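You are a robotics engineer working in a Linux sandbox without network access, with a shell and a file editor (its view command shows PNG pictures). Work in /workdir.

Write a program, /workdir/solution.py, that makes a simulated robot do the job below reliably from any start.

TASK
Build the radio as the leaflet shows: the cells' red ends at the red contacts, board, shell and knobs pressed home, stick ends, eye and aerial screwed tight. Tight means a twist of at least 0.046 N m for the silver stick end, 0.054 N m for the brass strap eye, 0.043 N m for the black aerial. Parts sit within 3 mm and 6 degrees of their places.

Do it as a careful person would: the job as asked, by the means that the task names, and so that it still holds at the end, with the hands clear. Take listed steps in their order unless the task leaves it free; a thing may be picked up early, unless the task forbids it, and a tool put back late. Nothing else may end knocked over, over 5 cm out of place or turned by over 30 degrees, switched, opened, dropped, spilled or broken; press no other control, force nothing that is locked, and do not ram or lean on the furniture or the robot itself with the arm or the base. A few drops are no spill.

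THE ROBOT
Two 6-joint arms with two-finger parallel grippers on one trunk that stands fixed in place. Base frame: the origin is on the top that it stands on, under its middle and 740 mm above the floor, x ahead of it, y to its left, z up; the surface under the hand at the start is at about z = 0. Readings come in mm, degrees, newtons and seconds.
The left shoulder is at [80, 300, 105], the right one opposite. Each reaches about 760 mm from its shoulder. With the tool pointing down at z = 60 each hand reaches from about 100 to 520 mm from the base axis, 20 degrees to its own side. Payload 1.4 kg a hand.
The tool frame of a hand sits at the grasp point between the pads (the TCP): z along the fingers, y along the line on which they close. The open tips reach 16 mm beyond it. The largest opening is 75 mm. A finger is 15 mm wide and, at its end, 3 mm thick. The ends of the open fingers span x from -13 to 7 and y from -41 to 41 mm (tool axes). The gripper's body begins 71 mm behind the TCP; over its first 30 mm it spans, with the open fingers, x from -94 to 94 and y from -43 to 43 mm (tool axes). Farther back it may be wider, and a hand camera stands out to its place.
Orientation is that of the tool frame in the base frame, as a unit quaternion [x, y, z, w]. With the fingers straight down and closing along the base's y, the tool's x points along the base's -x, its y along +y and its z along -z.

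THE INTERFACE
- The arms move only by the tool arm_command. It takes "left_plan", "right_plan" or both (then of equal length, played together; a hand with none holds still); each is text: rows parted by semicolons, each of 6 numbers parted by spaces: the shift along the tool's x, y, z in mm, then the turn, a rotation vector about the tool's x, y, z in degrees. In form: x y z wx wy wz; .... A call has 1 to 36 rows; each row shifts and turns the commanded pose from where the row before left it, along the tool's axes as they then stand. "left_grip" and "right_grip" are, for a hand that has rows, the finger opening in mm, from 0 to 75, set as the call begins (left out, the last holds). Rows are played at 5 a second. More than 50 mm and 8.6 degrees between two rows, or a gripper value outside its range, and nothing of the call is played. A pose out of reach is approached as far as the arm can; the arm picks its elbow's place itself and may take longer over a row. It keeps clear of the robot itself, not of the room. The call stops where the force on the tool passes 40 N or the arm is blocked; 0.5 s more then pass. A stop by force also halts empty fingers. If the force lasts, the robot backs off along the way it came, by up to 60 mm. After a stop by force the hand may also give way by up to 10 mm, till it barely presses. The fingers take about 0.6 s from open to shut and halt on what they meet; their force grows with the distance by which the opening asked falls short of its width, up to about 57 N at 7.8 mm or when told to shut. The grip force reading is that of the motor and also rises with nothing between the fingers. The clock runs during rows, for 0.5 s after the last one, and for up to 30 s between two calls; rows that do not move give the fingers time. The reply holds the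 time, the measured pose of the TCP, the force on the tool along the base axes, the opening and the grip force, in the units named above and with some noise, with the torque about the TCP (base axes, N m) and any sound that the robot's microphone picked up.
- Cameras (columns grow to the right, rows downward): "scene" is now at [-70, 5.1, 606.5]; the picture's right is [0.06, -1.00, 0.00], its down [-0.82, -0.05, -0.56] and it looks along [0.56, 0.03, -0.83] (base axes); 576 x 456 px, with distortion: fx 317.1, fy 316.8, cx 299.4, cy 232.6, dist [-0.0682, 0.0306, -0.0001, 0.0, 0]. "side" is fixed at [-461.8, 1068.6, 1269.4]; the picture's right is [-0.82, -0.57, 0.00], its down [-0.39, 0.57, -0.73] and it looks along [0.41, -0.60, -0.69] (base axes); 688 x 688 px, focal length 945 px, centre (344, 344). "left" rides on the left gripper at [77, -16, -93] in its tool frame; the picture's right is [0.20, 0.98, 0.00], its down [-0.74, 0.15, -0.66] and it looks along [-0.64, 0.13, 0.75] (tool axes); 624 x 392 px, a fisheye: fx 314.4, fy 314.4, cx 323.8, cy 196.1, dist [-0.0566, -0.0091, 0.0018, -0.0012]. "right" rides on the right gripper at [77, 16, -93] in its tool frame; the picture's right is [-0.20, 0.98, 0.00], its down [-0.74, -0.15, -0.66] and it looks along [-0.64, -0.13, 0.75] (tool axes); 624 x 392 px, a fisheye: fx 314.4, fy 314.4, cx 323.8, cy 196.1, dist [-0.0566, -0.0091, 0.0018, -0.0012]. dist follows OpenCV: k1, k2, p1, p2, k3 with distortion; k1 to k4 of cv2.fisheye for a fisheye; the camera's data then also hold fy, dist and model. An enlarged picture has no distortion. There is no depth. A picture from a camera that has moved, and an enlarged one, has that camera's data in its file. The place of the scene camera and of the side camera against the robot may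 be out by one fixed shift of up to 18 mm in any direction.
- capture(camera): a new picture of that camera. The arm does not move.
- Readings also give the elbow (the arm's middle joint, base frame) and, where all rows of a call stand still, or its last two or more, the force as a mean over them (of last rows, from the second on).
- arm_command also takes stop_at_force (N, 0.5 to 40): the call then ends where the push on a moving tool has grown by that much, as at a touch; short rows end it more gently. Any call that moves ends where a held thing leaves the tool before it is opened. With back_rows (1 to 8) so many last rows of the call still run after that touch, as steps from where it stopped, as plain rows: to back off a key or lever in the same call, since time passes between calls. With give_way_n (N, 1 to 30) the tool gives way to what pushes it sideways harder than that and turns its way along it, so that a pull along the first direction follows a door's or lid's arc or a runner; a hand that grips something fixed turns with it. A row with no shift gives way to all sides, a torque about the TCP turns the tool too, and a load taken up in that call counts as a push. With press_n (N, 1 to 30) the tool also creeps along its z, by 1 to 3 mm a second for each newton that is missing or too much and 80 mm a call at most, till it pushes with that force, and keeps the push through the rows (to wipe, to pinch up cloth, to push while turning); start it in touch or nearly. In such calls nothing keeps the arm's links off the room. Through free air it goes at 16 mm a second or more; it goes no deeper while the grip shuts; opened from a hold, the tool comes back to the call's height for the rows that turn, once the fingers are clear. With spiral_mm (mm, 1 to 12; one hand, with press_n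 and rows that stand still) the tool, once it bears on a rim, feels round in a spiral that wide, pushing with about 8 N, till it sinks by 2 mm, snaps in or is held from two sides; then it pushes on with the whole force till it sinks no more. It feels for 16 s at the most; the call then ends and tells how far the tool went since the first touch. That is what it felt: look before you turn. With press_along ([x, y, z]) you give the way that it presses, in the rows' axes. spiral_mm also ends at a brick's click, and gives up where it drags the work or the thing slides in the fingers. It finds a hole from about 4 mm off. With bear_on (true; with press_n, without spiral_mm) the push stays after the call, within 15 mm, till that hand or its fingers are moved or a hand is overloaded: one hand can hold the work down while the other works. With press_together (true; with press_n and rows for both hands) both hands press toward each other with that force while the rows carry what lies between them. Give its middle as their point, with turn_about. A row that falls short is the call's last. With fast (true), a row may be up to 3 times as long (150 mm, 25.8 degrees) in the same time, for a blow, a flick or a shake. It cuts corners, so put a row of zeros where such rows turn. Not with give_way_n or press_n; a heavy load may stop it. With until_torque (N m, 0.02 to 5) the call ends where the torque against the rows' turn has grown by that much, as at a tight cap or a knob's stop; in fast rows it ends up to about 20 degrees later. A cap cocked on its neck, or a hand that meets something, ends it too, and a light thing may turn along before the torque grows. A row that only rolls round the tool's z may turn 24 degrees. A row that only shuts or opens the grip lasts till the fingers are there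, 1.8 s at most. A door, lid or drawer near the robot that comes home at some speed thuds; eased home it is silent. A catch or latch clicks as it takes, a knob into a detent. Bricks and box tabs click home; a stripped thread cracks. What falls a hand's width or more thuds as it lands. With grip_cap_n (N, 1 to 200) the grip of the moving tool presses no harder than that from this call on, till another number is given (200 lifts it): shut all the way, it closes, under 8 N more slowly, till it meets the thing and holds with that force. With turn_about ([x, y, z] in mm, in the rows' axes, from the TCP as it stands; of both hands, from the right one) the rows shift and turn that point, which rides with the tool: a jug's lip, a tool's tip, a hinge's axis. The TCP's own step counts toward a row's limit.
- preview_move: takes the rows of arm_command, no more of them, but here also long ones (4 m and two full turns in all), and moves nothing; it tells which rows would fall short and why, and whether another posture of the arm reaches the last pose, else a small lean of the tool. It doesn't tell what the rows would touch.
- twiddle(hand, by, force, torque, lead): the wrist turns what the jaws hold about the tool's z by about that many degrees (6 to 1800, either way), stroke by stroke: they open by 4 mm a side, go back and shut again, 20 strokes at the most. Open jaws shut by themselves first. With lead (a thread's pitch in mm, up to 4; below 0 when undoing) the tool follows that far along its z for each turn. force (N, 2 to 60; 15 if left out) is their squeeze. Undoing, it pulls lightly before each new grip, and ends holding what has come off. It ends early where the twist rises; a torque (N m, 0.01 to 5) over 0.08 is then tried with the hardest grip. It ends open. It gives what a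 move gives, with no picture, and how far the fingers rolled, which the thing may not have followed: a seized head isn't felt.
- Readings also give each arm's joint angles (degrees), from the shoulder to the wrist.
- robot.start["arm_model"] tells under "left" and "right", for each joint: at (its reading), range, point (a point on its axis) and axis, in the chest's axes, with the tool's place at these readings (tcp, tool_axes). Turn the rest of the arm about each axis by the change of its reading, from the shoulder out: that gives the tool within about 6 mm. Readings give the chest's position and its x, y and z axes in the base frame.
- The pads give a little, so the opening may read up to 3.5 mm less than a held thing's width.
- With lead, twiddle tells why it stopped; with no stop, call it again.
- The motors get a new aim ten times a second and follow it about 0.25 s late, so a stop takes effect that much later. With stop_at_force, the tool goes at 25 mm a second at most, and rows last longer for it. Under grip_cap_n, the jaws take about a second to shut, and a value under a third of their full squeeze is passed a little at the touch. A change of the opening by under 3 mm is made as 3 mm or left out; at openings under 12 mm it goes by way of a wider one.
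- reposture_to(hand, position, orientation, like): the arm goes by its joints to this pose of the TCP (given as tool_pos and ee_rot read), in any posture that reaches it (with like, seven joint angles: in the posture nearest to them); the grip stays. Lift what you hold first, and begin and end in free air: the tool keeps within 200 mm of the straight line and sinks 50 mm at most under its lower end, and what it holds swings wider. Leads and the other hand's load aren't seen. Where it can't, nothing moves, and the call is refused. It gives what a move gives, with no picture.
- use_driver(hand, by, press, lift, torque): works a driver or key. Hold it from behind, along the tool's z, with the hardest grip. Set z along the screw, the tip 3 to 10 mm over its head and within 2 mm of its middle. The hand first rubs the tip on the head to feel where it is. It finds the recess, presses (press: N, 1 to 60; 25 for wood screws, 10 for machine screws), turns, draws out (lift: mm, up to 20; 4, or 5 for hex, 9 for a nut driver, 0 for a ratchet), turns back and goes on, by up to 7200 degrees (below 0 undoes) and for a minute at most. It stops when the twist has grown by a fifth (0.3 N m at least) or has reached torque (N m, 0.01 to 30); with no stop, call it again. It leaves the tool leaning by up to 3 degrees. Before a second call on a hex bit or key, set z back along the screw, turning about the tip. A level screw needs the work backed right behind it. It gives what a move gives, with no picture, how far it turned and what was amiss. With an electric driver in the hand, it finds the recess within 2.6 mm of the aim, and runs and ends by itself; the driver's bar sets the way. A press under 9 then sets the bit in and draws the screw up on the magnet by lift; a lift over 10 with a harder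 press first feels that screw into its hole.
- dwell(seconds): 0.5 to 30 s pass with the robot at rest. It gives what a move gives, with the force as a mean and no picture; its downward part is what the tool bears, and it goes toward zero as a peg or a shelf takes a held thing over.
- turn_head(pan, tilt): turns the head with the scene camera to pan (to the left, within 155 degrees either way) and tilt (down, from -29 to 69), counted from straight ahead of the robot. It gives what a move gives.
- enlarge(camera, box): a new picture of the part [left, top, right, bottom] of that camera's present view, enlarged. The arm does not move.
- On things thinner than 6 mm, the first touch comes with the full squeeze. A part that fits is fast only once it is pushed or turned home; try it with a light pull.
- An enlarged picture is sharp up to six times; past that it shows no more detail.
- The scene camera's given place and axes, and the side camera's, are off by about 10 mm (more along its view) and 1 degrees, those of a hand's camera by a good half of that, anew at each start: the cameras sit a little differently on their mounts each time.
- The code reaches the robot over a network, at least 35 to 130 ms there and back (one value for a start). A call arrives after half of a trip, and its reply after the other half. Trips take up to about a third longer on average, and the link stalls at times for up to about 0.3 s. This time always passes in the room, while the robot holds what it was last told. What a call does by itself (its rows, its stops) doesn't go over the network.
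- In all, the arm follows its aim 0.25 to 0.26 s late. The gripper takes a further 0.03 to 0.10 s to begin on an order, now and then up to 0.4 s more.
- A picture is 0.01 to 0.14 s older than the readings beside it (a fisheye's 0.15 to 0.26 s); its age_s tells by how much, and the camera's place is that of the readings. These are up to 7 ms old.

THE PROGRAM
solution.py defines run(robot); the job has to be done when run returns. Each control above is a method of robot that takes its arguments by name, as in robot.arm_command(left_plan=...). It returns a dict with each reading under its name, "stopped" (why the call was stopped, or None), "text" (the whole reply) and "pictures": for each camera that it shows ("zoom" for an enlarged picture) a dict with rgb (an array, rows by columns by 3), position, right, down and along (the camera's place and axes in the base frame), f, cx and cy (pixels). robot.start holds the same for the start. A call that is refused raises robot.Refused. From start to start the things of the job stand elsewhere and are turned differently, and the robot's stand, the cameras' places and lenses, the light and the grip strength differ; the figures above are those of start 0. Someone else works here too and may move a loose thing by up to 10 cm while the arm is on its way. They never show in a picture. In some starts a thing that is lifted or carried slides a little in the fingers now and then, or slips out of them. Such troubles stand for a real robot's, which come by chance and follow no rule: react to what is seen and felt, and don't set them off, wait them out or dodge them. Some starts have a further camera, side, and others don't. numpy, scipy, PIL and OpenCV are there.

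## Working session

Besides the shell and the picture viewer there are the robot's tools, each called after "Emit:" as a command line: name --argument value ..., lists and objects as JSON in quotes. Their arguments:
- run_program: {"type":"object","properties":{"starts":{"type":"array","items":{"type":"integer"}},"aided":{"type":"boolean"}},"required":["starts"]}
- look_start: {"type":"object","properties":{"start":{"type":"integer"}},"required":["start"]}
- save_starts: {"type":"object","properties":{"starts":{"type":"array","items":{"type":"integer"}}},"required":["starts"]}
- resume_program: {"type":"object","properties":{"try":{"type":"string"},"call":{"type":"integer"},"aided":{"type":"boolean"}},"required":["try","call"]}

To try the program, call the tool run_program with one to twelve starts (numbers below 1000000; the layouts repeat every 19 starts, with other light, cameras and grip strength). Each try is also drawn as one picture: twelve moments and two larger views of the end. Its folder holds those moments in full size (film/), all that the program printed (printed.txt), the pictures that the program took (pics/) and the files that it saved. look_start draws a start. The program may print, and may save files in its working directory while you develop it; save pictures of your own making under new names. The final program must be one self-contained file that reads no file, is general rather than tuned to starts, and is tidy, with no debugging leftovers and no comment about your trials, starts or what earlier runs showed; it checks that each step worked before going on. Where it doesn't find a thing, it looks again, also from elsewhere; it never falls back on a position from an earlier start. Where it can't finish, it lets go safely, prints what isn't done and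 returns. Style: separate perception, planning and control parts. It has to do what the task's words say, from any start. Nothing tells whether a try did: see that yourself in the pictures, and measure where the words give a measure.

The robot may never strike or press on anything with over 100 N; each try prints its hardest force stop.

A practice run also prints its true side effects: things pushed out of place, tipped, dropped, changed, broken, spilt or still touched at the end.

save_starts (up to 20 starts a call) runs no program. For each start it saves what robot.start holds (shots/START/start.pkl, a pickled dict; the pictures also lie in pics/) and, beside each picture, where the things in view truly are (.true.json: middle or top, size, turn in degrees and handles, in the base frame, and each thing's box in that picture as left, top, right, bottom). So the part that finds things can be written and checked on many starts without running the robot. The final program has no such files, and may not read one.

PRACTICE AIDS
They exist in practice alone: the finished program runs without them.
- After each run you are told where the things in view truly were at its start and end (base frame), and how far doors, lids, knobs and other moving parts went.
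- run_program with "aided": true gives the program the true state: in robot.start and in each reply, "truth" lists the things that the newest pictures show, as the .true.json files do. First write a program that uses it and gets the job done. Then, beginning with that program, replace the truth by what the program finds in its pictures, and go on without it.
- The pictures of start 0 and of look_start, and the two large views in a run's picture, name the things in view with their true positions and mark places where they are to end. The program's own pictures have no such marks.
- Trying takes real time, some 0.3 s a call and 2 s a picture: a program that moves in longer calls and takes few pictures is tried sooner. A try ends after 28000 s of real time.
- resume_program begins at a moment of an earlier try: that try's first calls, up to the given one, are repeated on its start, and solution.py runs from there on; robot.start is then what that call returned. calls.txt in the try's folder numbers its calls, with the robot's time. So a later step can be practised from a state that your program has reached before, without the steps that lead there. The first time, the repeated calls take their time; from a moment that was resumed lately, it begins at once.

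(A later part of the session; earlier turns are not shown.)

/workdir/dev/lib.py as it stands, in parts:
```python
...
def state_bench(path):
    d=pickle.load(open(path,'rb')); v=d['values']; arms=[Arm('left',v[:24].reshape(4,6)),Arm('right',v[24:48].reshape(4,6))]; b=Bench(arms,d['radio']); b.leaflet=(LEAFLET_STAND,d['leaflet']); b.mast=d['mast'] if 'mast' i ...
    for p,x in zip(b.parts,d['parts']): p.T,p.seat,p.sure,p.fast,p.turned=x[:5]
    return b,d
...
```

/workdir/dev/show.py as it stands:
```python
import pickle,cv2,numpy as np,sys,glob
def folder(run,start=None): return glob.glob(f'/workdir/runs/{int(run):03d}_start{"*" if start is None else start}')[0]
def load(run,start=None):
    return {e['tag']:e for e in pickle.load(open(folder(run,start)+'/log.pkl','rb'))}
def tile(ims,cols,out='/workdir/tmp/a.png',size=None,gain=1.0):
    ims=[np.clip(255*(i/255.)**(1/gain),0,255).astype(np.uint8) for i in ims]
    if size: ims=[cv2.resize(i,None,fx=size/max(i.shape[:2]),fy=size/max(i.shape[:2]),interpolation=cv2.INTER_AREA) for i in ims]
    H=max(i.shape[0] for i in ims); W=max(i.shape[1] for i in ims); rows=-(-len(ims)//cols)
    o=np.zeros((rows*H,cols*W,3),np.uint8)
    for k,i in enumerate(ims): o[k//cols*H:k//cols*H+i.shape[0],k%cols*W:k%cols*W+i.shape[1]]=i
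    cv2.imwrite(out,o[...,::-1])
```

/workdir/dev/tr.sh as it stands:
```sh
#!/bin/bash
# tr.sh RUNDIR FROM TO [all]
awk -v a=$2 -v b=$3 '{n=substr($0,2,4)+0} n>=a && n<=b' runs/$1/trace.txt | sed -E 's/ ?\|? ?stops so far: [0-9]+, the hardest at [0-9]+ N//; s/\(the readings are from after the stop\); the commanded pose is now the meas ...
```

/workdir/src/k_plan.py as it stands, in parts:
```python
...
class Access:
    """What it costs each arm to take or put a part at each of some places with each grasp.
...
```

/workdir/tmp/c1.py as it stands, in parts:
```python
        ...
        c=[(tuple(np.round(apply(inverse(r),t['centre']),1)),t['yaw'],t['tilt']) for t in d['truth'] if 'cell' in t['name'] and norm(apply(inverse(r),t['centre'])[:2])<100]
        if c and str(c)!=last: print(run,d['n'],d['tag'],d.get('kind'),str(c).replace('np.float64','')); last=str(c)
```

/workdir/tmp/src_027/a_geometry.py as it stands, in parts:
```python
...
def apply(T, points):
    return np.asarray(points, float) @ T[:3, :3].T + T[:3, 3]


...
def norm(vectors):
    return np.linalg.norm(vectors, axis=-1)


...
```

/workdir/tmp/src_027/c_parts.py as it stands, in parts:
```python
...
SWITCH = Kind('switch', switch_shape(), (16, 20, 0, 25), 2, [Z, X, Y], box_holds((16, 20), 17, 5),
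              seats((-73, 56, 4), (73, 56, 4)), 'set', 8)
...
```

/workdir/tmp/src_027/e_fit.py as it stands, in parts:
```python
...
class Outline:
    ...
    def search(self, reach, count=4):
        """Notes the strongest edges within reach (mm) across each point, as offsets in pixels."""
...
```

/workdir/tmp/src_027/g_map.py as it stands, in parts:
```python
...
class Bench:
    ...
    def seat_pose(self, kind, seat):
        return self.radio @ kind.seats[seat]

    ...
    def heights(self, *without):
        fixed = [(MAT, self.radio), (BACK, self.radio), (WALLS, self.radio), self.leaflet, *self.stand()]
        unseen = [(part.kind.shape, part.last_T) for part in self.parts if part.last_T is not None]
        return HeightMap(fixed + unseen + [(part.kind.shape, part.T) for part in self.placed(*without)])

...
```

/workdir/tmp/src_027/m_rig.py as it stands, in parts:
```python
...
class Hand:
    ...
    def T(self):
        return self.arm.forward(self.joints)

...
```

```bash
cd /workdir && export PYTHONPATH=$PYTHONPATH:/workdir/dev OMP_NUM_THREADS=1 && ls runs/027_start117/state | tr '\n' ' '; grep "found" runs/027_start117/trace.txt | cut -c1-420 | head -8; cat > tmp/m4.py <<'EOF'
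exec(open('/workdir/dev/lib.py').read())
for f in ('0424','0484'):
  b,d=state_bench(f'runs/027_start117/state/{f}.pkl')
  print([(p.kind.name[:6],apply(p.T,p.kind.middle).round().tolist(),p.T[2,2].round(1)) for p in b.parts if p.seat is None and p.T is not None])
  part=[p for p in b.parts if p.kind is SWITCH and p.T[2,2]>.9][0]; H=b.heights(part)
  print(Access(b.arms,SWITCH,[b.seat_pose(SWITCH,0)],H,'seat').costs.min(axis=2), Access(b.arms,SWITCH,[part.T],H,'take').costs.min(axis=2))
EOF
python tmp/m4.py 2>&1 | sed 's/np.float64//g; s/array//g' | cut -c1-520
```

```text
0115.pkl 0185.pkl 0207.pkl 0239.pkl 0286.pkl 0326.pkl 0347.pkl 0376.pkl 0424.pkl 0436.pkl 0448.pkl 0460.pkl 0472.pkl 0484.pkl 0515.pkl 0572.pkl 0628.pkl 0636.pkl 0712.pkl 0734.pkl 0752.pkl 0796.pkl 0835.pkl 0874.pkl 0913.pkl 0952.pkl 0991.pkl 1030.pkl 1068.pkl 1162.pkl 1252.pkl 1360.pkl [ 115  122.8]  found [('main board', [256.0, -30.0, 15.0]), ('cell', [206.0, 42.0, 17.0]), ('cell', [255.0, 42.0, 17.0]), ('radio module', [173.0, -164.0, 30.0]), ('display', [178.0, -42.0, 22.0]), ('red gimbal', [397.0, 94.0, 32.0]), ('blue gimbal', [401.0, -184.0, 32.0]), ('switch', [303.0, -32.0, 32.0]), ('switch', [177.0, -260.0, 10.0]), ('front shell', [341.0, 540.0, 21.0]), ('strap eye', [382.0, 340.0, 16.0]), 
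[ 795 1311.0]   found [('knob', [566.0, 31.0, 8.0]), ('stick end', [311.0, -241.0, 6.0])] LOST []
[ 834 1345.5]   found [('knob', [566.0, 31.0, 8.0]), ('stick end', [311.0, -241.0, 6.0])] LOST []
[ 873 1380.5]   found [('knob', [566.0, 31.0, 8.0]), ('stick end', [311.0, -241.0, 6.0])] LOST []
[ 912 1414.6]   found [('knob', [566.0, 31.0, 8.0]), ('stick end', [311.0, -241.0, 6.0])] LOST []
[ 951 1450.3]   found [('knob', [565.0, 32.0, 9.0]), ('stick end', [311.0, -241.0, 6.0])] LOST []
[ 990 1484.7]   found [('knob', [566.0, 31.0, 8.0]), ('stick end', [311.0, -241.0, 6.0])] LOST []
[1029 1522.0]   found [('knob', [569.0, 82.0, 9.0]), ('stick end', [311.0, -241.0, 6.0])] LOST []
[('switch', [301.0, -31.0, 32.0], (1.0)), ('switch', [177.0, -260.0, 10.0], (0.0)), ('front ', [341.0, 540.0, 21.0], (1.0)), ('strap ', [382.0, 340.0, 16.0], (0.0)), ('knob', [260.0, 327.0, 16.0], (1.0)), ('knob', [317.0, 259.0, 23.0], (0.0)), ('stick ', [311.0, -241.0, 6.0], (0.0)), ('stick ', [179.0, -119.0, 14.0], (-0.0)), ('aerial', [360.0, 400.0, 48.0], (1.0))]
[[inf inf]] [[0.18 0.26]]
[('switch', [302.0, -32.0, 32.0], (1.0)), ('switch', [177.0, -260.0, 10.0], (0.0)), ('front ', [341.0, 540.0, 21.0], (1.0)), ('strap ', [382.0, 340.0, 16.0], (0.0)), ('knob', [260.0, 327.0, 16.0], (1.0)), ('knob', [321.0, 251.0, 21.0], (-0.0)), ('stick ', [311.0, -241.0, 6.0], (0.0)), ('stick ', [179.0, -119.0, 14.0], (-0.0)), ('aerial', [360.0, 400.0, 48.0], (1.0))]
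[[7.11  inf]] [[0.23 0.26]]
```

```bash
cd /workdir && export PYTHONPATH=$PYTHONPATH:/workdir/dev OMP_NUM_THREADS=1 && W=170 dev/tr.sh 027_start117 734 836 | grep -v "MISS\|radio seen" | head -60; W=170 dev/tr.sh 027_start117 1029 1075 | grep -v "MISS\|radio seen" | head -24 ; ls runs/027_start117/look | awk -F_ '{print $1}' | uniq | awk '$1>733 && $1<840 || $1>1028 && $1<1072' | tr '\n' ' '
```

```text
[ 734 1235.2] STEP knob 1
[ 734 1235.2] line_up knob 1
[ 734 1235.2] leg None
[ 734 1235.2] make_way knob False
[ 737 1243.0] . r dwell 2 {'seconds': 1} [ 324.84 -249.62 469.1 ] F [0.3, 0.5, -0.6] w 21.0 0.2 
[ 738 1243.0] saw knob 0.21 [317.8 241.3 70. ] up [ 0.01 -0.02 1. ] vs truth [-8.6 5.7 16. ]
[ 738 1243.0] leg left slant 0 last True cost 1.5 take [318. 241. 82.] put [326. 149. 66.] q [ 19. 5. 110. 64. 92. -24.]
[ 740 1245.5] saw knob 0.16 [318.4 241.2 70.1] up [ 0.01 -0.03 1. ] vs truth [-8. 5.7 16.1]
[ 740 1245.5] leg left slant 0 last True cost -3.5 take [318. 241. 82.] put [326. 149. 66.] q [ 19. 4. 110. 63. 92. -24.]
[ 740 1245.5] take knob
[ 742 1249.6] . l arm_com 9 {'stop_at_force': 15} [317.14 240.04 83.93] F [-0.7, -0.8, 1.3] w 27.4 0.0 
[ 745 1252.8] . l arm_com 1 {'grip_cap_n': 45.0, 'left_grip': 0.0} [318.41 242.51 80.73] F [2.7, -1.7, 0.2] w 0.0 39.0 
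[ 746 1254.2] SETBACK take the fingers did not close on the knob
[ 746 1254.2] FAILED knob the fingers did not close on the knob
[ 746 1254.2] recover 1
[ 747 1256.0] survey
[ 752 1262.2] STEP knob 1
[ 752 1262.2] line_up knob 1
[ 752 1262.2] leg left slant 0 last True cost 1.5 take [314. 229. 82.] put [326. 149. 66.] q [ 16. 6. 108. 64. 93. 17.]
[ 754 1270.0] saw knob 0.09 [316.9 233.3 70. ] up [-0.05 0.07 -1. ] vs truth [-9.5 -2.3 16. ]
[ 754 1270.0] leg right slant 135 last False cost 46.8 take [316. 223. 80.] put [ 224. -167. 30.] q [ 59. 43. 64. 34. 72. -26.]
[ 757 1285.1] saw knob 0.06 [320.8 196.9 66.8] up [ 1. -0. -0.] vs truth [ -5.7 -38.7 12.8]
[ 757 1285.1] leg left slant 90 last False cost 38.5 take [321. 197. 79.] put [440. 350. 28.] q [ 22. 10. 104. 64. 92. 15.]
[ 761 1304.4] . r dwell 2 {'seconds': 1} [ 330.42 -251.7 470.44] F [-0.1, -0.4, 0.1] w 40.9 0.0 
[ 762 1304.4] SETBACK line_up the knob is not where it was
[ 762 1304.4] FAILED knob the knob is not where it was
[ 762 1304.4] recover 1
[ 762 1304.4] survey
[ 795 1311.0] found [('knob', [566.0, 31.0, 8.0]), ('stick end', [311.0, -241.0, 6.0])] LOST []
[ 796 1311.0] hunt
[ 796 1311.0] STEP knob 1
[ 796 1311.0] line_up knob 1
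[ 796 1311.0] leg None
[ 796 1311.0] make_way knob False
[ 799 1334.8] . r dwell 2 {'seconds': 1} [ 330.32 -251.66 470.46] F [-0.4, -0.5, -1.1] w 40.9 0.1 
[ 800 1334.8] saw knob 0.28 [537.9 23.7 8.9] up [0.98 0.19 0.05] vs truth [ 210.9 -212.4 -45.1]
[ 800 1334.8] leg None
[ 800 1334.8] make_way knob False
[ 800 1334.8] SETBACK make_way no hand can get the knob to its seat
[ 800 1334.8] SETBACK line_up no hand can get the knob to its seat
[ 800 1334.8] FAILED knob no hand can get the knob to its seat
[ 800 1334.8] recover 1
[ 800 1334.8] survey
[ 834 1345.5] found [('knob', [566.0, 31.0, 8.0]), ('stick end', [311.0, -241.0, 6.0])] LOST []
[ 835 1345.5] hunt
[ 835 1345.5] STEP knob 1
[ 835 1345.5] line_up knob 1
[ 835 1345.5] leg None
[ 835 1345.5] make_way knob False
[1029 1522.0] found [('knob', [569.0, 82.0, 9.0]), ('stick end', [311.0, -241.0, 6.0])] LOST []
[1030 1522.0] hunt
[1030 1522.0] STEP knob 1
[1030 1522.0] line_up knob 1
[1030 1522.0] leg None
[1030 1522.0] make_way knob False
[1033 1546.6] . r dwell 2 {'seconds': 1} [ 330.3 -251.81 470.64] F [1.0, 0.4, -0.8] w 40.9 0.0 
[1034 1546.6] SETBACK make_way the knob is not where it was
[1034 1546.6] SETBACK line_up the knob is not where it was
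[1034 1546.6] FAILED knob the knob is not where it was
[1034 1546.6] recover 1
[1034 1546.6] survey
[1067 1553.7] found [('knob', [163.0, 330.0, 17.0]), ('stick end', [311.0, -241.0, 6.0])] LOST []
[1068 1553.7] hunt
[1068 1553.7] STEP knob 1
[1068 1553.7] line_up knob 1
[1068 1553.7] leg left slant 72 last False cost 50.1 take [167. 335. 30.] put [241. 466. 29.] q [-34. 2. 136. 66. 86. 15.]
[1070 1575.1] saw knob 0.82 [163.8 330.4 16.1] up [ 0.01 -0. 1. ] vs truth [-0.3 -0.8 0.1]
[1070 1575.1] leg left slant 30 last False cost 18.9 take [169. 336. 29.] put [258. 437. 28.] q [-33. 7. 134. 67. 87. 13.]
[1070 1575.1] take knob
[1072 1580.6] . l arm_com 9 {'stop_at_force': 15} [168.58 336.44 29.83] F [-0.5, 0.4, 1.1] w 26.6 0.0 
0738 0740 0754 0757 0762 0796 0800 0835 0839 1030 1034 1068 1070 
```

```bash
cd /workdir && export PYTHONPATH=$PYTHONPATH:/workdir/dev OMP_NUM_THREADS=1 && python dev/lk.py 027_start117 4 350 738 740 754 757 762 796 800 1034; sed -n 95,268p src/f_find.py
```

```text
8


class Matcher:
    """Slides the looks of a shape over a coarse cut-out of a picture, but not over other things, given as (shape, pose)."""

    RADIUS = 24  # pixels that the shape's radius takes in the cut-out

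    def __init__(self, picture, shape, centre, radius, reach, others=()):
        self.picture, self.shape, self.colours = picture, shape, sorted(set(shape.paints))
        scale = picture.scale(centre)
        self.zoom = min(1.0, self.RADIUS / (radius * scale))
        self.reach = int(np.ceil(reach * scale * self.zoom))
        half = int(1.7 * radius * scale * self.zoom) + self.reach
        self.origin = picture.project(centre) - half / self.zoom
        smooth = cv2.GaussianBlur(picture.tones, (0, 0), 0.4 / self.zoom)
        to_cut = self.zoom * np.c_[np.eye(2), -self.origin]
        tones = cv2.warpAffine(smooth, to_cut, (2 * half + 1,) * 2, borderMode=cv2.BORDER_REPLICATE)
        xx, yy, xy = structure(tones)
        direction, strength = np.arctan2(2 * xy, xx - yy) / 2, (xx + yy) / (xx + yy + 0.05 ** 2)
        layers = [cv2.GaussianBlur(strength * np.cos(direction - np.pi * k / EDGE_DIRECTIONS) ** 8, (0, 0), 0.8)
                  for k in range(EDGE_DIRECTIONS)]
        level = mat_brightness(picture.tones)
        layers += [likeness(tones, level, colour) for colour in self.colours]
        covered = cv2.warpAffine(silhouettes(picture, others, 0).astype(np.float32), to_cut, tones.shape[:2])
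        self.windows = np.lib.stride_tricks.sliding_window_view(
            np.array(layers, np.float32) * (1 - 0.7 * covered), (2 * self.reach + 1,) * 2, axis=(1, 2))

    def _votes(self, layers, pixels):
        cells = np.round((pixels - self.origin) * self.zoom).astype(int) - self.reach
        columns, rows = np.clip(cells, 0, self.windows.shape[1] - 1).T
        return self.windows[layers, rows, columns]

    def slide(self, T, middle, hiders=()):
        """The best score of the shape so turned, and its pose there, at the same height."""
        outline = Outline(self.picture, self.shape, T, hiders, limit=80)
        if len(outline.points) < 10:
            return 0.0, T
        directions = np.arctan2(outline.normals[:, 1], outline.normals[:, 0]) * EDGE_DIRECTIONS / np.pi
        scores = self._votes(np.round(directions).astype(int) % EDGE_DIRECTIONS, outline.pixels).mean(axis=0)
        pixels, colours, weights = visible_spots(self.picture, self.shape, T, hiders)
        if len(pixels):
            layers = EDGE_DIRECTIONS + np.searchsorted(self.colours, colours)
            scores = scores + 0.4 * np.tensordot(weights, self._votes(layers, pixels), 1)
        row, column = np.unravel_index(scores.argmax(), scores.shape)
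        centre = apply(T, middle)
        pixel = self.picture.project(centre) + (np.array([column, row]) - self.reach) / self.zoom
        return scores.max(), shifted(T, self.picture.at_height(pixel, centre[2]) - centre)


def narrowing(reach):
    """Search reaches that halve down to about a millimetre."""
    return np.geomspace(max(reach, 2.0), 1.0, max(2, round(np.log2(reach)) + 1))


def resting_turns(kind, uphill, step=8.0):
    """All the ways in which a part of this kind can lie level, or stand leaning where the ground has a step."""
    for up in kind.rests:
        period = 360 if abs(up[2]) < 0.5 else 360 / kind.symmetry if kind.symmetry else step
        for yaw in np.linspace(0, period, round(period / step), endpoint=False):
            yield rot_z(yaw) @ turn_onto(up, Z)
            if up is kind.rests[0] and norm(uphill) > 0.5 and kind.radius > 15:
                yield turn(13 * np.cross(unit(uphill), Z)) @ rot_z(yaw) @ turn_onto(up, Z)


def standing(kind, R, spot):
    """The pose of a part, so turned, whose middle is over a spot of the ground."""
    return pose(spot - ((kind.corners - kind.middle) @ R[2]).min() * Z - R @ kind.middle, R)


def underside(shape, T):
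    """Points along the edges and the lowest lines of a shape at pose T."""
    centres, axes, radii = shape.rounds[:, :3], shape.rounds[:, 3:6], shape.rounds[:, 6:7]
    lowest = centres - radii * unit(T[2, :3] - axes * (axes @ T[2, :3])[:, None])
    return apply(T, np.vstack([shape.edges[:, :3], lowest]))


def same_look(kind, A, B, shift=4.0, angle=20.0):
    """Do two poses of a part come to the same, as far as its symmetry lets one tell?"""
    if norm(apply(A, kind.middle) - apply(B, kind.middle)) > shift:
        return False
    return norm(step_between(A, nearest_twin(kind.symmetry, B, A))[3:]) < angle


def nearest_twin(symmetry, T, like):
    """Among the poses that this symmetry makes the same as T, the one that is turned most like the other."""
    D = T[:3, :3].T @ like[:3, :3]
    spin = np.degrees(np.arctan2(D[1, 0] - D[0, 1], D[0, 0] + D[1, 1]))
    if symmetry:
        spin = round(spin * symmetry / 360) * 360 / symmetry
    return T @ pose(R=rot_z(spin))


@dataclass
class Sighting:
    T: np.ndarray
    score: float  # from 0 to 1, by edges and colours


def end_for_end(kind, T):
    return T @ pose(2 * kind.middle, rot_x(180))


def shows_other_end(picture, kind, T, hiders):
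    """Has the end of a part that faces the camera a dark hole where it should be closed, or the other way round?"""
    facing = unit(apply(inverse(T), picture.eye) - kind.middle)[2]
    disc = kind.holds[0].width / 2 * np.vstack([share * circle(12) for share in np.linspace(0.1, 0.65, 6)])
    points = apply(T, disc + 2 * kind.middle * (facing > 0))
    if abs(facing) < 0.3 or hidden(points, picture.eye, hiders).mean() > 0.2:
        return False
    dark, bright = np.percentile(picture.sample(picture.tones, picture.project(points))[:, 1], (15, 85))
    return (bright - dark > 0.45) == (facing > 0)


def judge(picture, kind, fit, hiders=()):
    score = fit.support * (0.3 + 0.7 * colour_agreement(picture, kind.shape, fit.T, hiders))
    if kind is STICK_END and shows_other_end(picture, kind, fit.T, hiders):
        score *= 0.7
    return Sighting(fit.T, score if fit.length > kind.radius else 0.0)


def along_sight(picture, T, point, expected, tolerances, depth_error=np.inf):
    """Slides a fitted part along the line of sight to one of its points, toward where that point is expected."""
    seen, weights = apply(T, point), np.power(tolerances, -2.0)
    ray = unit(seen - picture.eye)
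    return shifted(T, ray * (weights * ray @ (expected - seen)) / (weights @ ray ** 2 + depth_error ** -2))


def fit_resting(picture, kind, T, ground, hiders=()):
    """Fits a part that rests on the ground, a height map: level if it can be, else leaning."""
    shape, reaches = kind.shape, narrowing(0.14 * kind.radius)

    def settled(T):
        points = underside(shape, T)
        return shifted(T, -Z * (points[:, 2] - ground.floor(points)).min())

    fit = fit_shape([picture], shape, T, belief(T, (10, 10, 1), 0.7, 15), [hiders], reaches)
    fit = leaning = fit_shape([picture], shape, fit.T, belief(T, (10, 10, 3), 0.7, 15), [hiders], reaches[-1:], T)
    for tolerance, reach in ((5, reaches), (2, reaches[-2:])):
        expected = settled(leaning.T)
        leaning = fit_shape([picture], shape, leaning.T, belief(expected, (10, 10, tolerance), 10, 15),
                            [hiders], reach, expected)
    uneven = np.ptp(ground.floor(underside(shape, leaning.T)[:, None] + 4 * circle(4))) > 1
    if leaning.support > fit.support + (0.03 if uneven or kind is EYE else 0.08):
        fit = leaning
    sighting = judge(picture, kind, fit, hiders)
    expected, points = apply(settled(fit.T), kind.middle), underside(shape, settled(fit.T))
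    perch = (ground.height(points, 0) - points[:, 2]).max() if ground.floor(expected) > MAT_TOP + 2 else 0
    sighting.T = along_sight(picture, fit.T, kind.middle, expected + perch / 2 * Z, (99, 99, 0.5 + perch / 2), kind.depth_error)
    return sighting


def locate(picture, kind, near, reach, ground, hiders, others, tries=6):
    """Looks for a resting part within reach of a point, however it may lie."""
    floor = ground.floor(near[None])[0]
    matcher = Matcher(picture, kind.shape, near, kind.radius, reach + 0.5 * kind.radius, others)
    matches = []
    for R in resting_turns(kind, np.minimum(ground.floor(near + kind.radius * circle(24)), MAT_TOP) @ circle(24) / 24):
        height = floor - ((kind.corners - kind.middle) @ R[2]).min()
        centre = picture.at_height(picture.project(near), height)
        matches.append(matcher.slide(pose(centre - R @ kind.middle, R), kind.middle, hiders))
    matches.sort(key=lambda match: -match[0])
    starts = []
    for score, T in matches:
        if len(starts) < tries and score >= 0.8 * matches[0][0] and not any(same_look(kind, T, S) for S in starts):
            starts.append(T)
    sightings = []
    for T in starts:
        centre = apply(T, kind.middle)
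        lift = ground.floor(centre[None])[0] - floor
        T = shifted(T, picture.at_height(picture.project(centre), centre[2] + lift) - centre)
        sightings.append(fit_resting(picture, kind, T, ground, hiders))
    if kind is STICK_END:
        sightings.append(fit_resting(picture, kind, end_for_end(kind, best_of(sightings).T), ground, hiders))
    return best_of(sightings)
```

View /workdir/tmp/a.png

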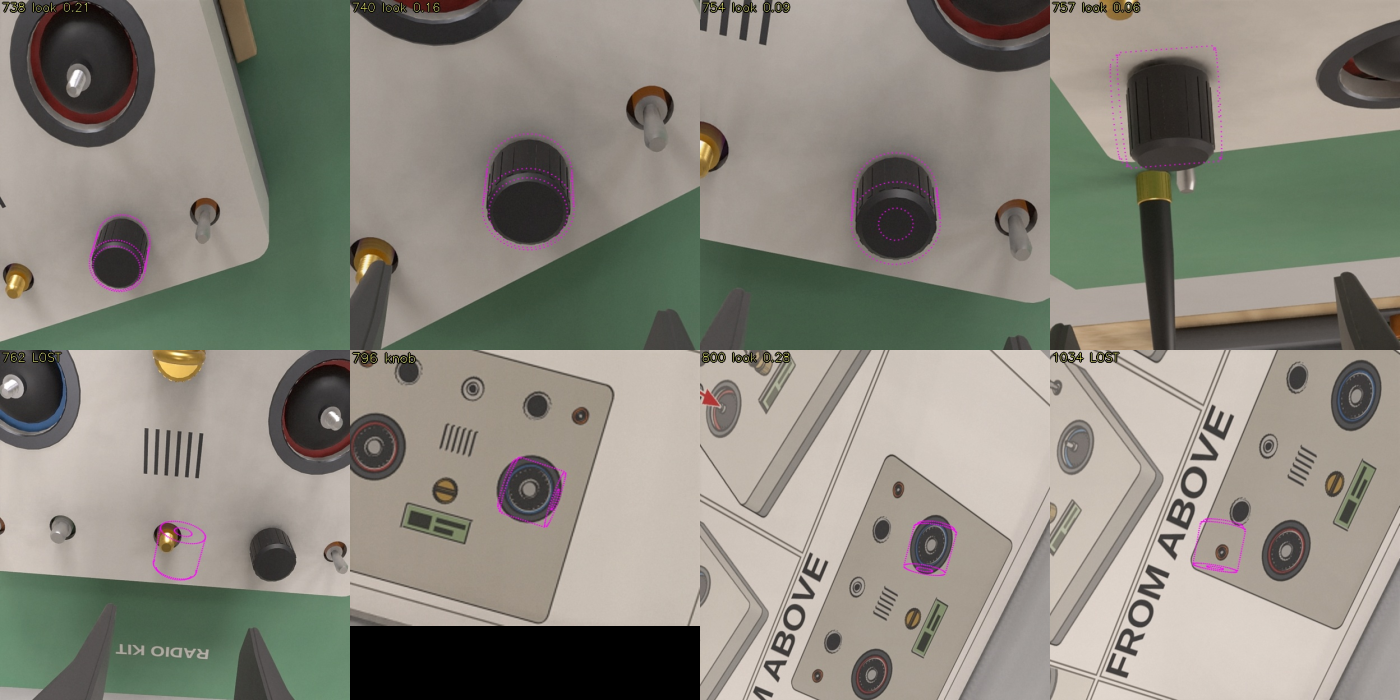

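```bash
cd /workdir && export PYTHONPATH=$PYTHONPATH:/workdir/dev OMP_NUM_THREADS=1 && cat > tmp/m5.py <<'EOF'
import re,glob,collections,numpy as np
T=collections.defaultdict(list); F=[]
for f in glob.glob('/workdir/runs/02[57]_start*/trace.txt'):
    for l in open(f):
        m=re.search(r'\[ *(\d+).*saw (.*) ([\d.]+) \[(.*?)\] up \[(.*?)\] vs truth \[(.*?)\]',l)
        if m:
            off=np.linalg.norm([float(x) for x in m[6].split()]); s=float(m[3])
            if off<4.5: T[m[2]].append(s)
            if off>=4.5 or s<.52: F.append((f.split('/')[3][4:],m[1],m[2],s,round(off,1),m[4].split()))
for k,v in T.items(): print(k,len(v),np.percentile(v,[0,2,10,50]).round(2))
for x in F: print(*x)
EOF
python tmp/m5.py | cut -c1-130; sed -n '/^def colour_patches/,/^class/p' src/f_find.py; sed -n '/^def leaflet_shape/,/^def /p' src/c_parts.py; sed -n '/^def silhouettes/,/^def /p' src/f_find.py;  sed -n '/^def hidden/,/^def /p' src/*.py | head -20
```

```text
main board 48 [0.58 0.66 0.72 0.82]
cell 93 [0.57 0.59 0.61 0.82]
radio module 33 [0.67 0.7  0.73 0.8 ]
display 34 [0.69 0.69 0.72 0.82]
red gimbal 26 [0.61 0.62 0.64 0.74]
blue gimbal 24 [0.65 0.66 0.68 0.76]
switch 115 [0.41 0.56 0.7  0.77]
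front shell 49 [0.48 0.48 0.5  0.62]
strap eye 58 [0.49 0.53 0.56 0.74]
knob 66 [0.55 0.6  0.68 0.78]
stick end 138 [0.46 0.58 0.67 0.74]
aerial 37 [0.54 0.56 0.62 0.73]
start103 789 stick end 0.46 4.2 ['263.7', '-108.6', '15.9']
start113 413 front shell 0.49 0.6 ['296.4', '366.1', '21.3']
start98 473 switch 0.77 4.9 ['384.5', '-188.7', '18.6']
start101 307 cell 0.59 5.0 ['47.4', '-17.5', '8.5']
start126 574 switch 0.56 7.6 ['189.1', '-165.', '16.8']
start126 576 switch 0.61 6.8 ['188.1', '-165.9', '17.']
start117 738 knob 0.21 19.0 ['317.8', '241.3', '70.']
start117 740 knob 0.16 18.9 ['318.4', '241.2', '70.1']
start117 754 knob 0.09 18.7 ['316.9', '233.3', '70.']
start117 757 knob 0.06 41.2 ['320.8', '196.9', '66.8']
start117 800 knob 0.28 302.7 ['537.9', '23.7', '8.9']
start117 839 knob 0.25 302.7 ['537.5', '23.4', '8.9']
start117 878 knob 0.42 304.3 ['539.5', '23.1', '8.5']
start117 917 knob 0.42 304.5 ['539.5', '22.9', '8.4']
start117 956 knob 0.34 302.9 ['537.', '22.3', '9.8']
start117 995 knob 0.32 303.2 ['539.1', '24.3', '8.8']
start107 409 switch 0.62 23.1 ['502.', '-126.2', '10.1']
start107 426 switch 0.73 4.9 ['231.', '-138.8', '17.3']
start100 495 strap eye 0.53 6.9 ['297.6', '378.5', '16.5']
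start121 115 main board 0.77 38.1 ['304.2', '-193.7', '15.1']
start121 966 switch 0.43 21.3 ['350.', '-29.7', '44.4']
start121 1000 switch 0.6 58.4 ['423.8', '-29.6', '15.3']
start121 1003 switch 0.18 6.3 ['366.6', '-29.7', '41.']
start121 1005 switch 0.41 26.8 ['376.', '-22.1', '61.5']
start121 1018 switch 0.41 3.0 ['367.3', '-25.8', '38.']
start121 1020 switch 0.38 16.6 ['380.4', '-27.9', '23.7']
start121 1023 switch 0.65 6.3 ['369.3', '-31.1', '40.6']
start121 1025 switch 0.33 26.8 ['366.7', '-44.1', '56.3']
start121 1062 switch 0.49 7.3 ['365.8', '121.7', '42.7']
start132 435 front shell 0.48 1.5 ['297.6', '365.8', '21.2']
start132 437 front shell 0.48 0.7 ['296.5', '366.', '21.5']
start132 452 front shell 0.48 1.4 ['291.4', '368.4', '21.4']
start115 413 front shell 0.48 1.9 ['274.2', '445.9', '20.9']
start115 486 strap eye 0.49 0.8 ['318.8', '371.4', '20.3']
start115 594 stick end 0.63 6.6 ['416.6', '-140.4', '13.6']
start115 596 stick end 0.66 7.2 ['415.9', '-141.8', '13.6']
start115 858 aerial 0.71 4.5 ['476.5', '-13.9', '48.1']
start127 532 front shell 0.5 0.8 ['314.7', '471.4', '21.4']
start109 392 switch 0.18 28.9 ['525.1', '-137.', '4.9']
start109 394 switch 0.11 14.2 ['565.2', '-132.3', '12.5']
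start109 398 switch 0.29 12.6 ['541.6', '-136.2', '6.3']
start109 400 switch 0.74 8.3 ['560.6', '-134.5', '8.4']
start109 402 switch 0.43 127.9 ['681.3', '-129.8', '9.4']
start109 435 switch 0.26 13.4 ['540.9', '-135.8', '6.2']
start109 437 switch 0.63 9.4 ['562.3', '-135.3', '8.7']
start109 440 switch 0.52 107.7 ['661.4', '-139.1', '7.5']
start109 474 switch 0.07 35.7 ['518.5', '-136.5', '13.']
start109 477 switch 0.25 7.0 ['548.3', '-135.4', '10.1']
def colour_patches(picture, kind, known, robot):
    """Pixels and strengths of the patches with corners that have the colours and the size of this kind.

    What the known things and the robot cover counts far less.
    """
    scale = picture.scale(picture.at_height(picture.size / 2, MAT_TOP))
    size = 0.35 * kind.holds[0].width * scale
    fresh = np.where(silhouettes(picture, known, 3 * scale), 0.05, 1).astype(np.float32)
    fresh *= np.where(silhouettes(picture, robot, 3 * scale), 0.02, np.where(silhouettes(picture, robot, 16 * scale), 0.3, 1))
    xx, yy, xy = (cv2.GaussianBlur(fresh * entry / (1 + 20 * np.abs(entry)), (0, 0), size) for entry in structure(picture.tones))
    corners, level = size * (xx + yy - np.hypot(xx - yy, 2 * xy)), mat_brightness(picture.tones)
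    coloured = np.mean([cv2.GaussianBlur(fresh * likeness(picture.tones, level, colour), (0, 0), size) ** 0.5
                        for colour in set(kind.shape.paints)], axis=0)
    strength = coloured * corners / (corners + 0.02)
    peaks = (strength == cv2.dilate(strength, np.ones((2 * int(size) + 1,) * 2))) & (strength > 0.01)
    return np.argwhere(peaks)[:, ::-1], strength[peaks]


def visible_spots(picture, shape, T, hiders=()):
    """Pixels, colours and weights of the painted spots that the picture can show; silver may mirror the ground."""
    eye = apply(inverse(T), picture.eye)
    points, normals = shape.spots[:, :3], shape.spots[:, 3:]
    pixels, sight = picture.project(apply(T, points)), unit(eye - points)
    facing = (sight * normals).sum(axis=1)
    mirrored = (shape.paints == 'silver') & ((2 * facing[:, None] * normals - sight) @ T[2, :3] < -0.3)
    keep = np.flatnonzero((facing > 0.25) & ~mirrored & picture.contains(pixels, 2))
    keep = keep[~shape.hides(points[keep], eye)]
    keep = keep[~hidden(apply(T, points[keep]), picture.eye, hiders)]
    _, group, counts = np.unique(shape.paints[keep], return_inverse=True, return_counts=True)
    weights = counts[group] ** -0.5
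    return pixels[keep], shape.paints[keep], weights / max(weights.sum(), 1e-9)


def colour_agreement(picture, shape, T, hiders=()):
    pixels, colours, weights = visible_spots(picture, shape, T, hiders)
    tones, level = picture.sample(picture.tones, pixels), mat_brightness(picture.tones)
    return sum(likeness(tones[colours == c], level, c) @ weights[colours == c] for c in set(colours))


class Matcher:
def leaflet_shape(width):
    """The sheet with its panels, leaning back from the middle of its foot; its stand as a stair of blocks."""
    sheet, stand = Shape(3.0).rectangle([0, 148.5, 0], (420, 297)), Shape(3.0)
    for y in (8, 94, 181, 267):
        sheet.line((-202, y, 0), (202, y, 0))
    for x, low in [(-202, 8), (-121, 8), (-40, 94), (40, 8), (121, 94), (202, 8)]:
        sheet.line((x, low, 0), (x, 267, 0))
    for k in range(12):
        stand.block((0, 85 + 6.5 * k), (width, 176 - 13 * k), 0, 12 + 21.5 * (k + 1))
    return Shape(3.0).add(sheet, pose(11 * Z, rot_x(59))), stand


def mast_shape():
def silhouettes(picture, things, margin):
    """The pixels within a margin of the things, given as (shape, pose), that stand before the camera."""
    mask = np.zeros(picture.rgb.shape[:2], np.uint8)
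    for shape, T in things:
        for corners in (apply(T, solid) for solid in shape.solids):
            if (apply(inverse(picture.T), corners)[:, 2] > 20).all():
                cv2.fillConvexPoly(mask, cv2.convexHull(picture.project(corners).astype(np.int32)), 1)
    return cv2.dilate(mask, np.ones((2 * int(margin) + 1,) * 2)) > 0


def colour_patches(picture, kind, known, robot):
def hidden(points, eye, hiders):
    """For each point: does one of the hiders, given as (shape, pose, skin), stand in front of it?"""
    behind = np.zeros(len(points), bool)
    for shape, T, skin in hiders:
        back = inverse(T)
        behind |= shape.hides(apply(back, points), apply(back, eye), skin)
    return behind


class Outline:
    """The edge points of a shape that one picture can show."""

    def __init__(self, picture, shape, T, hiders=(), limit=900):
        eye = apply(inverse(T), picture.eye)
        points, tangents = shape.edges_from(eye)
        world = apply(T, points)
        keep = np.flatnonzero(picture.contains(picture.project(world), 4) & (picture.scale(world) > 0)
                              & (norm(np.cross(tangents, unit(points - eye))) > 0.25))
        stride = len(keep) // (2 * limit) + 1
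        keep = keep[::stride]
```

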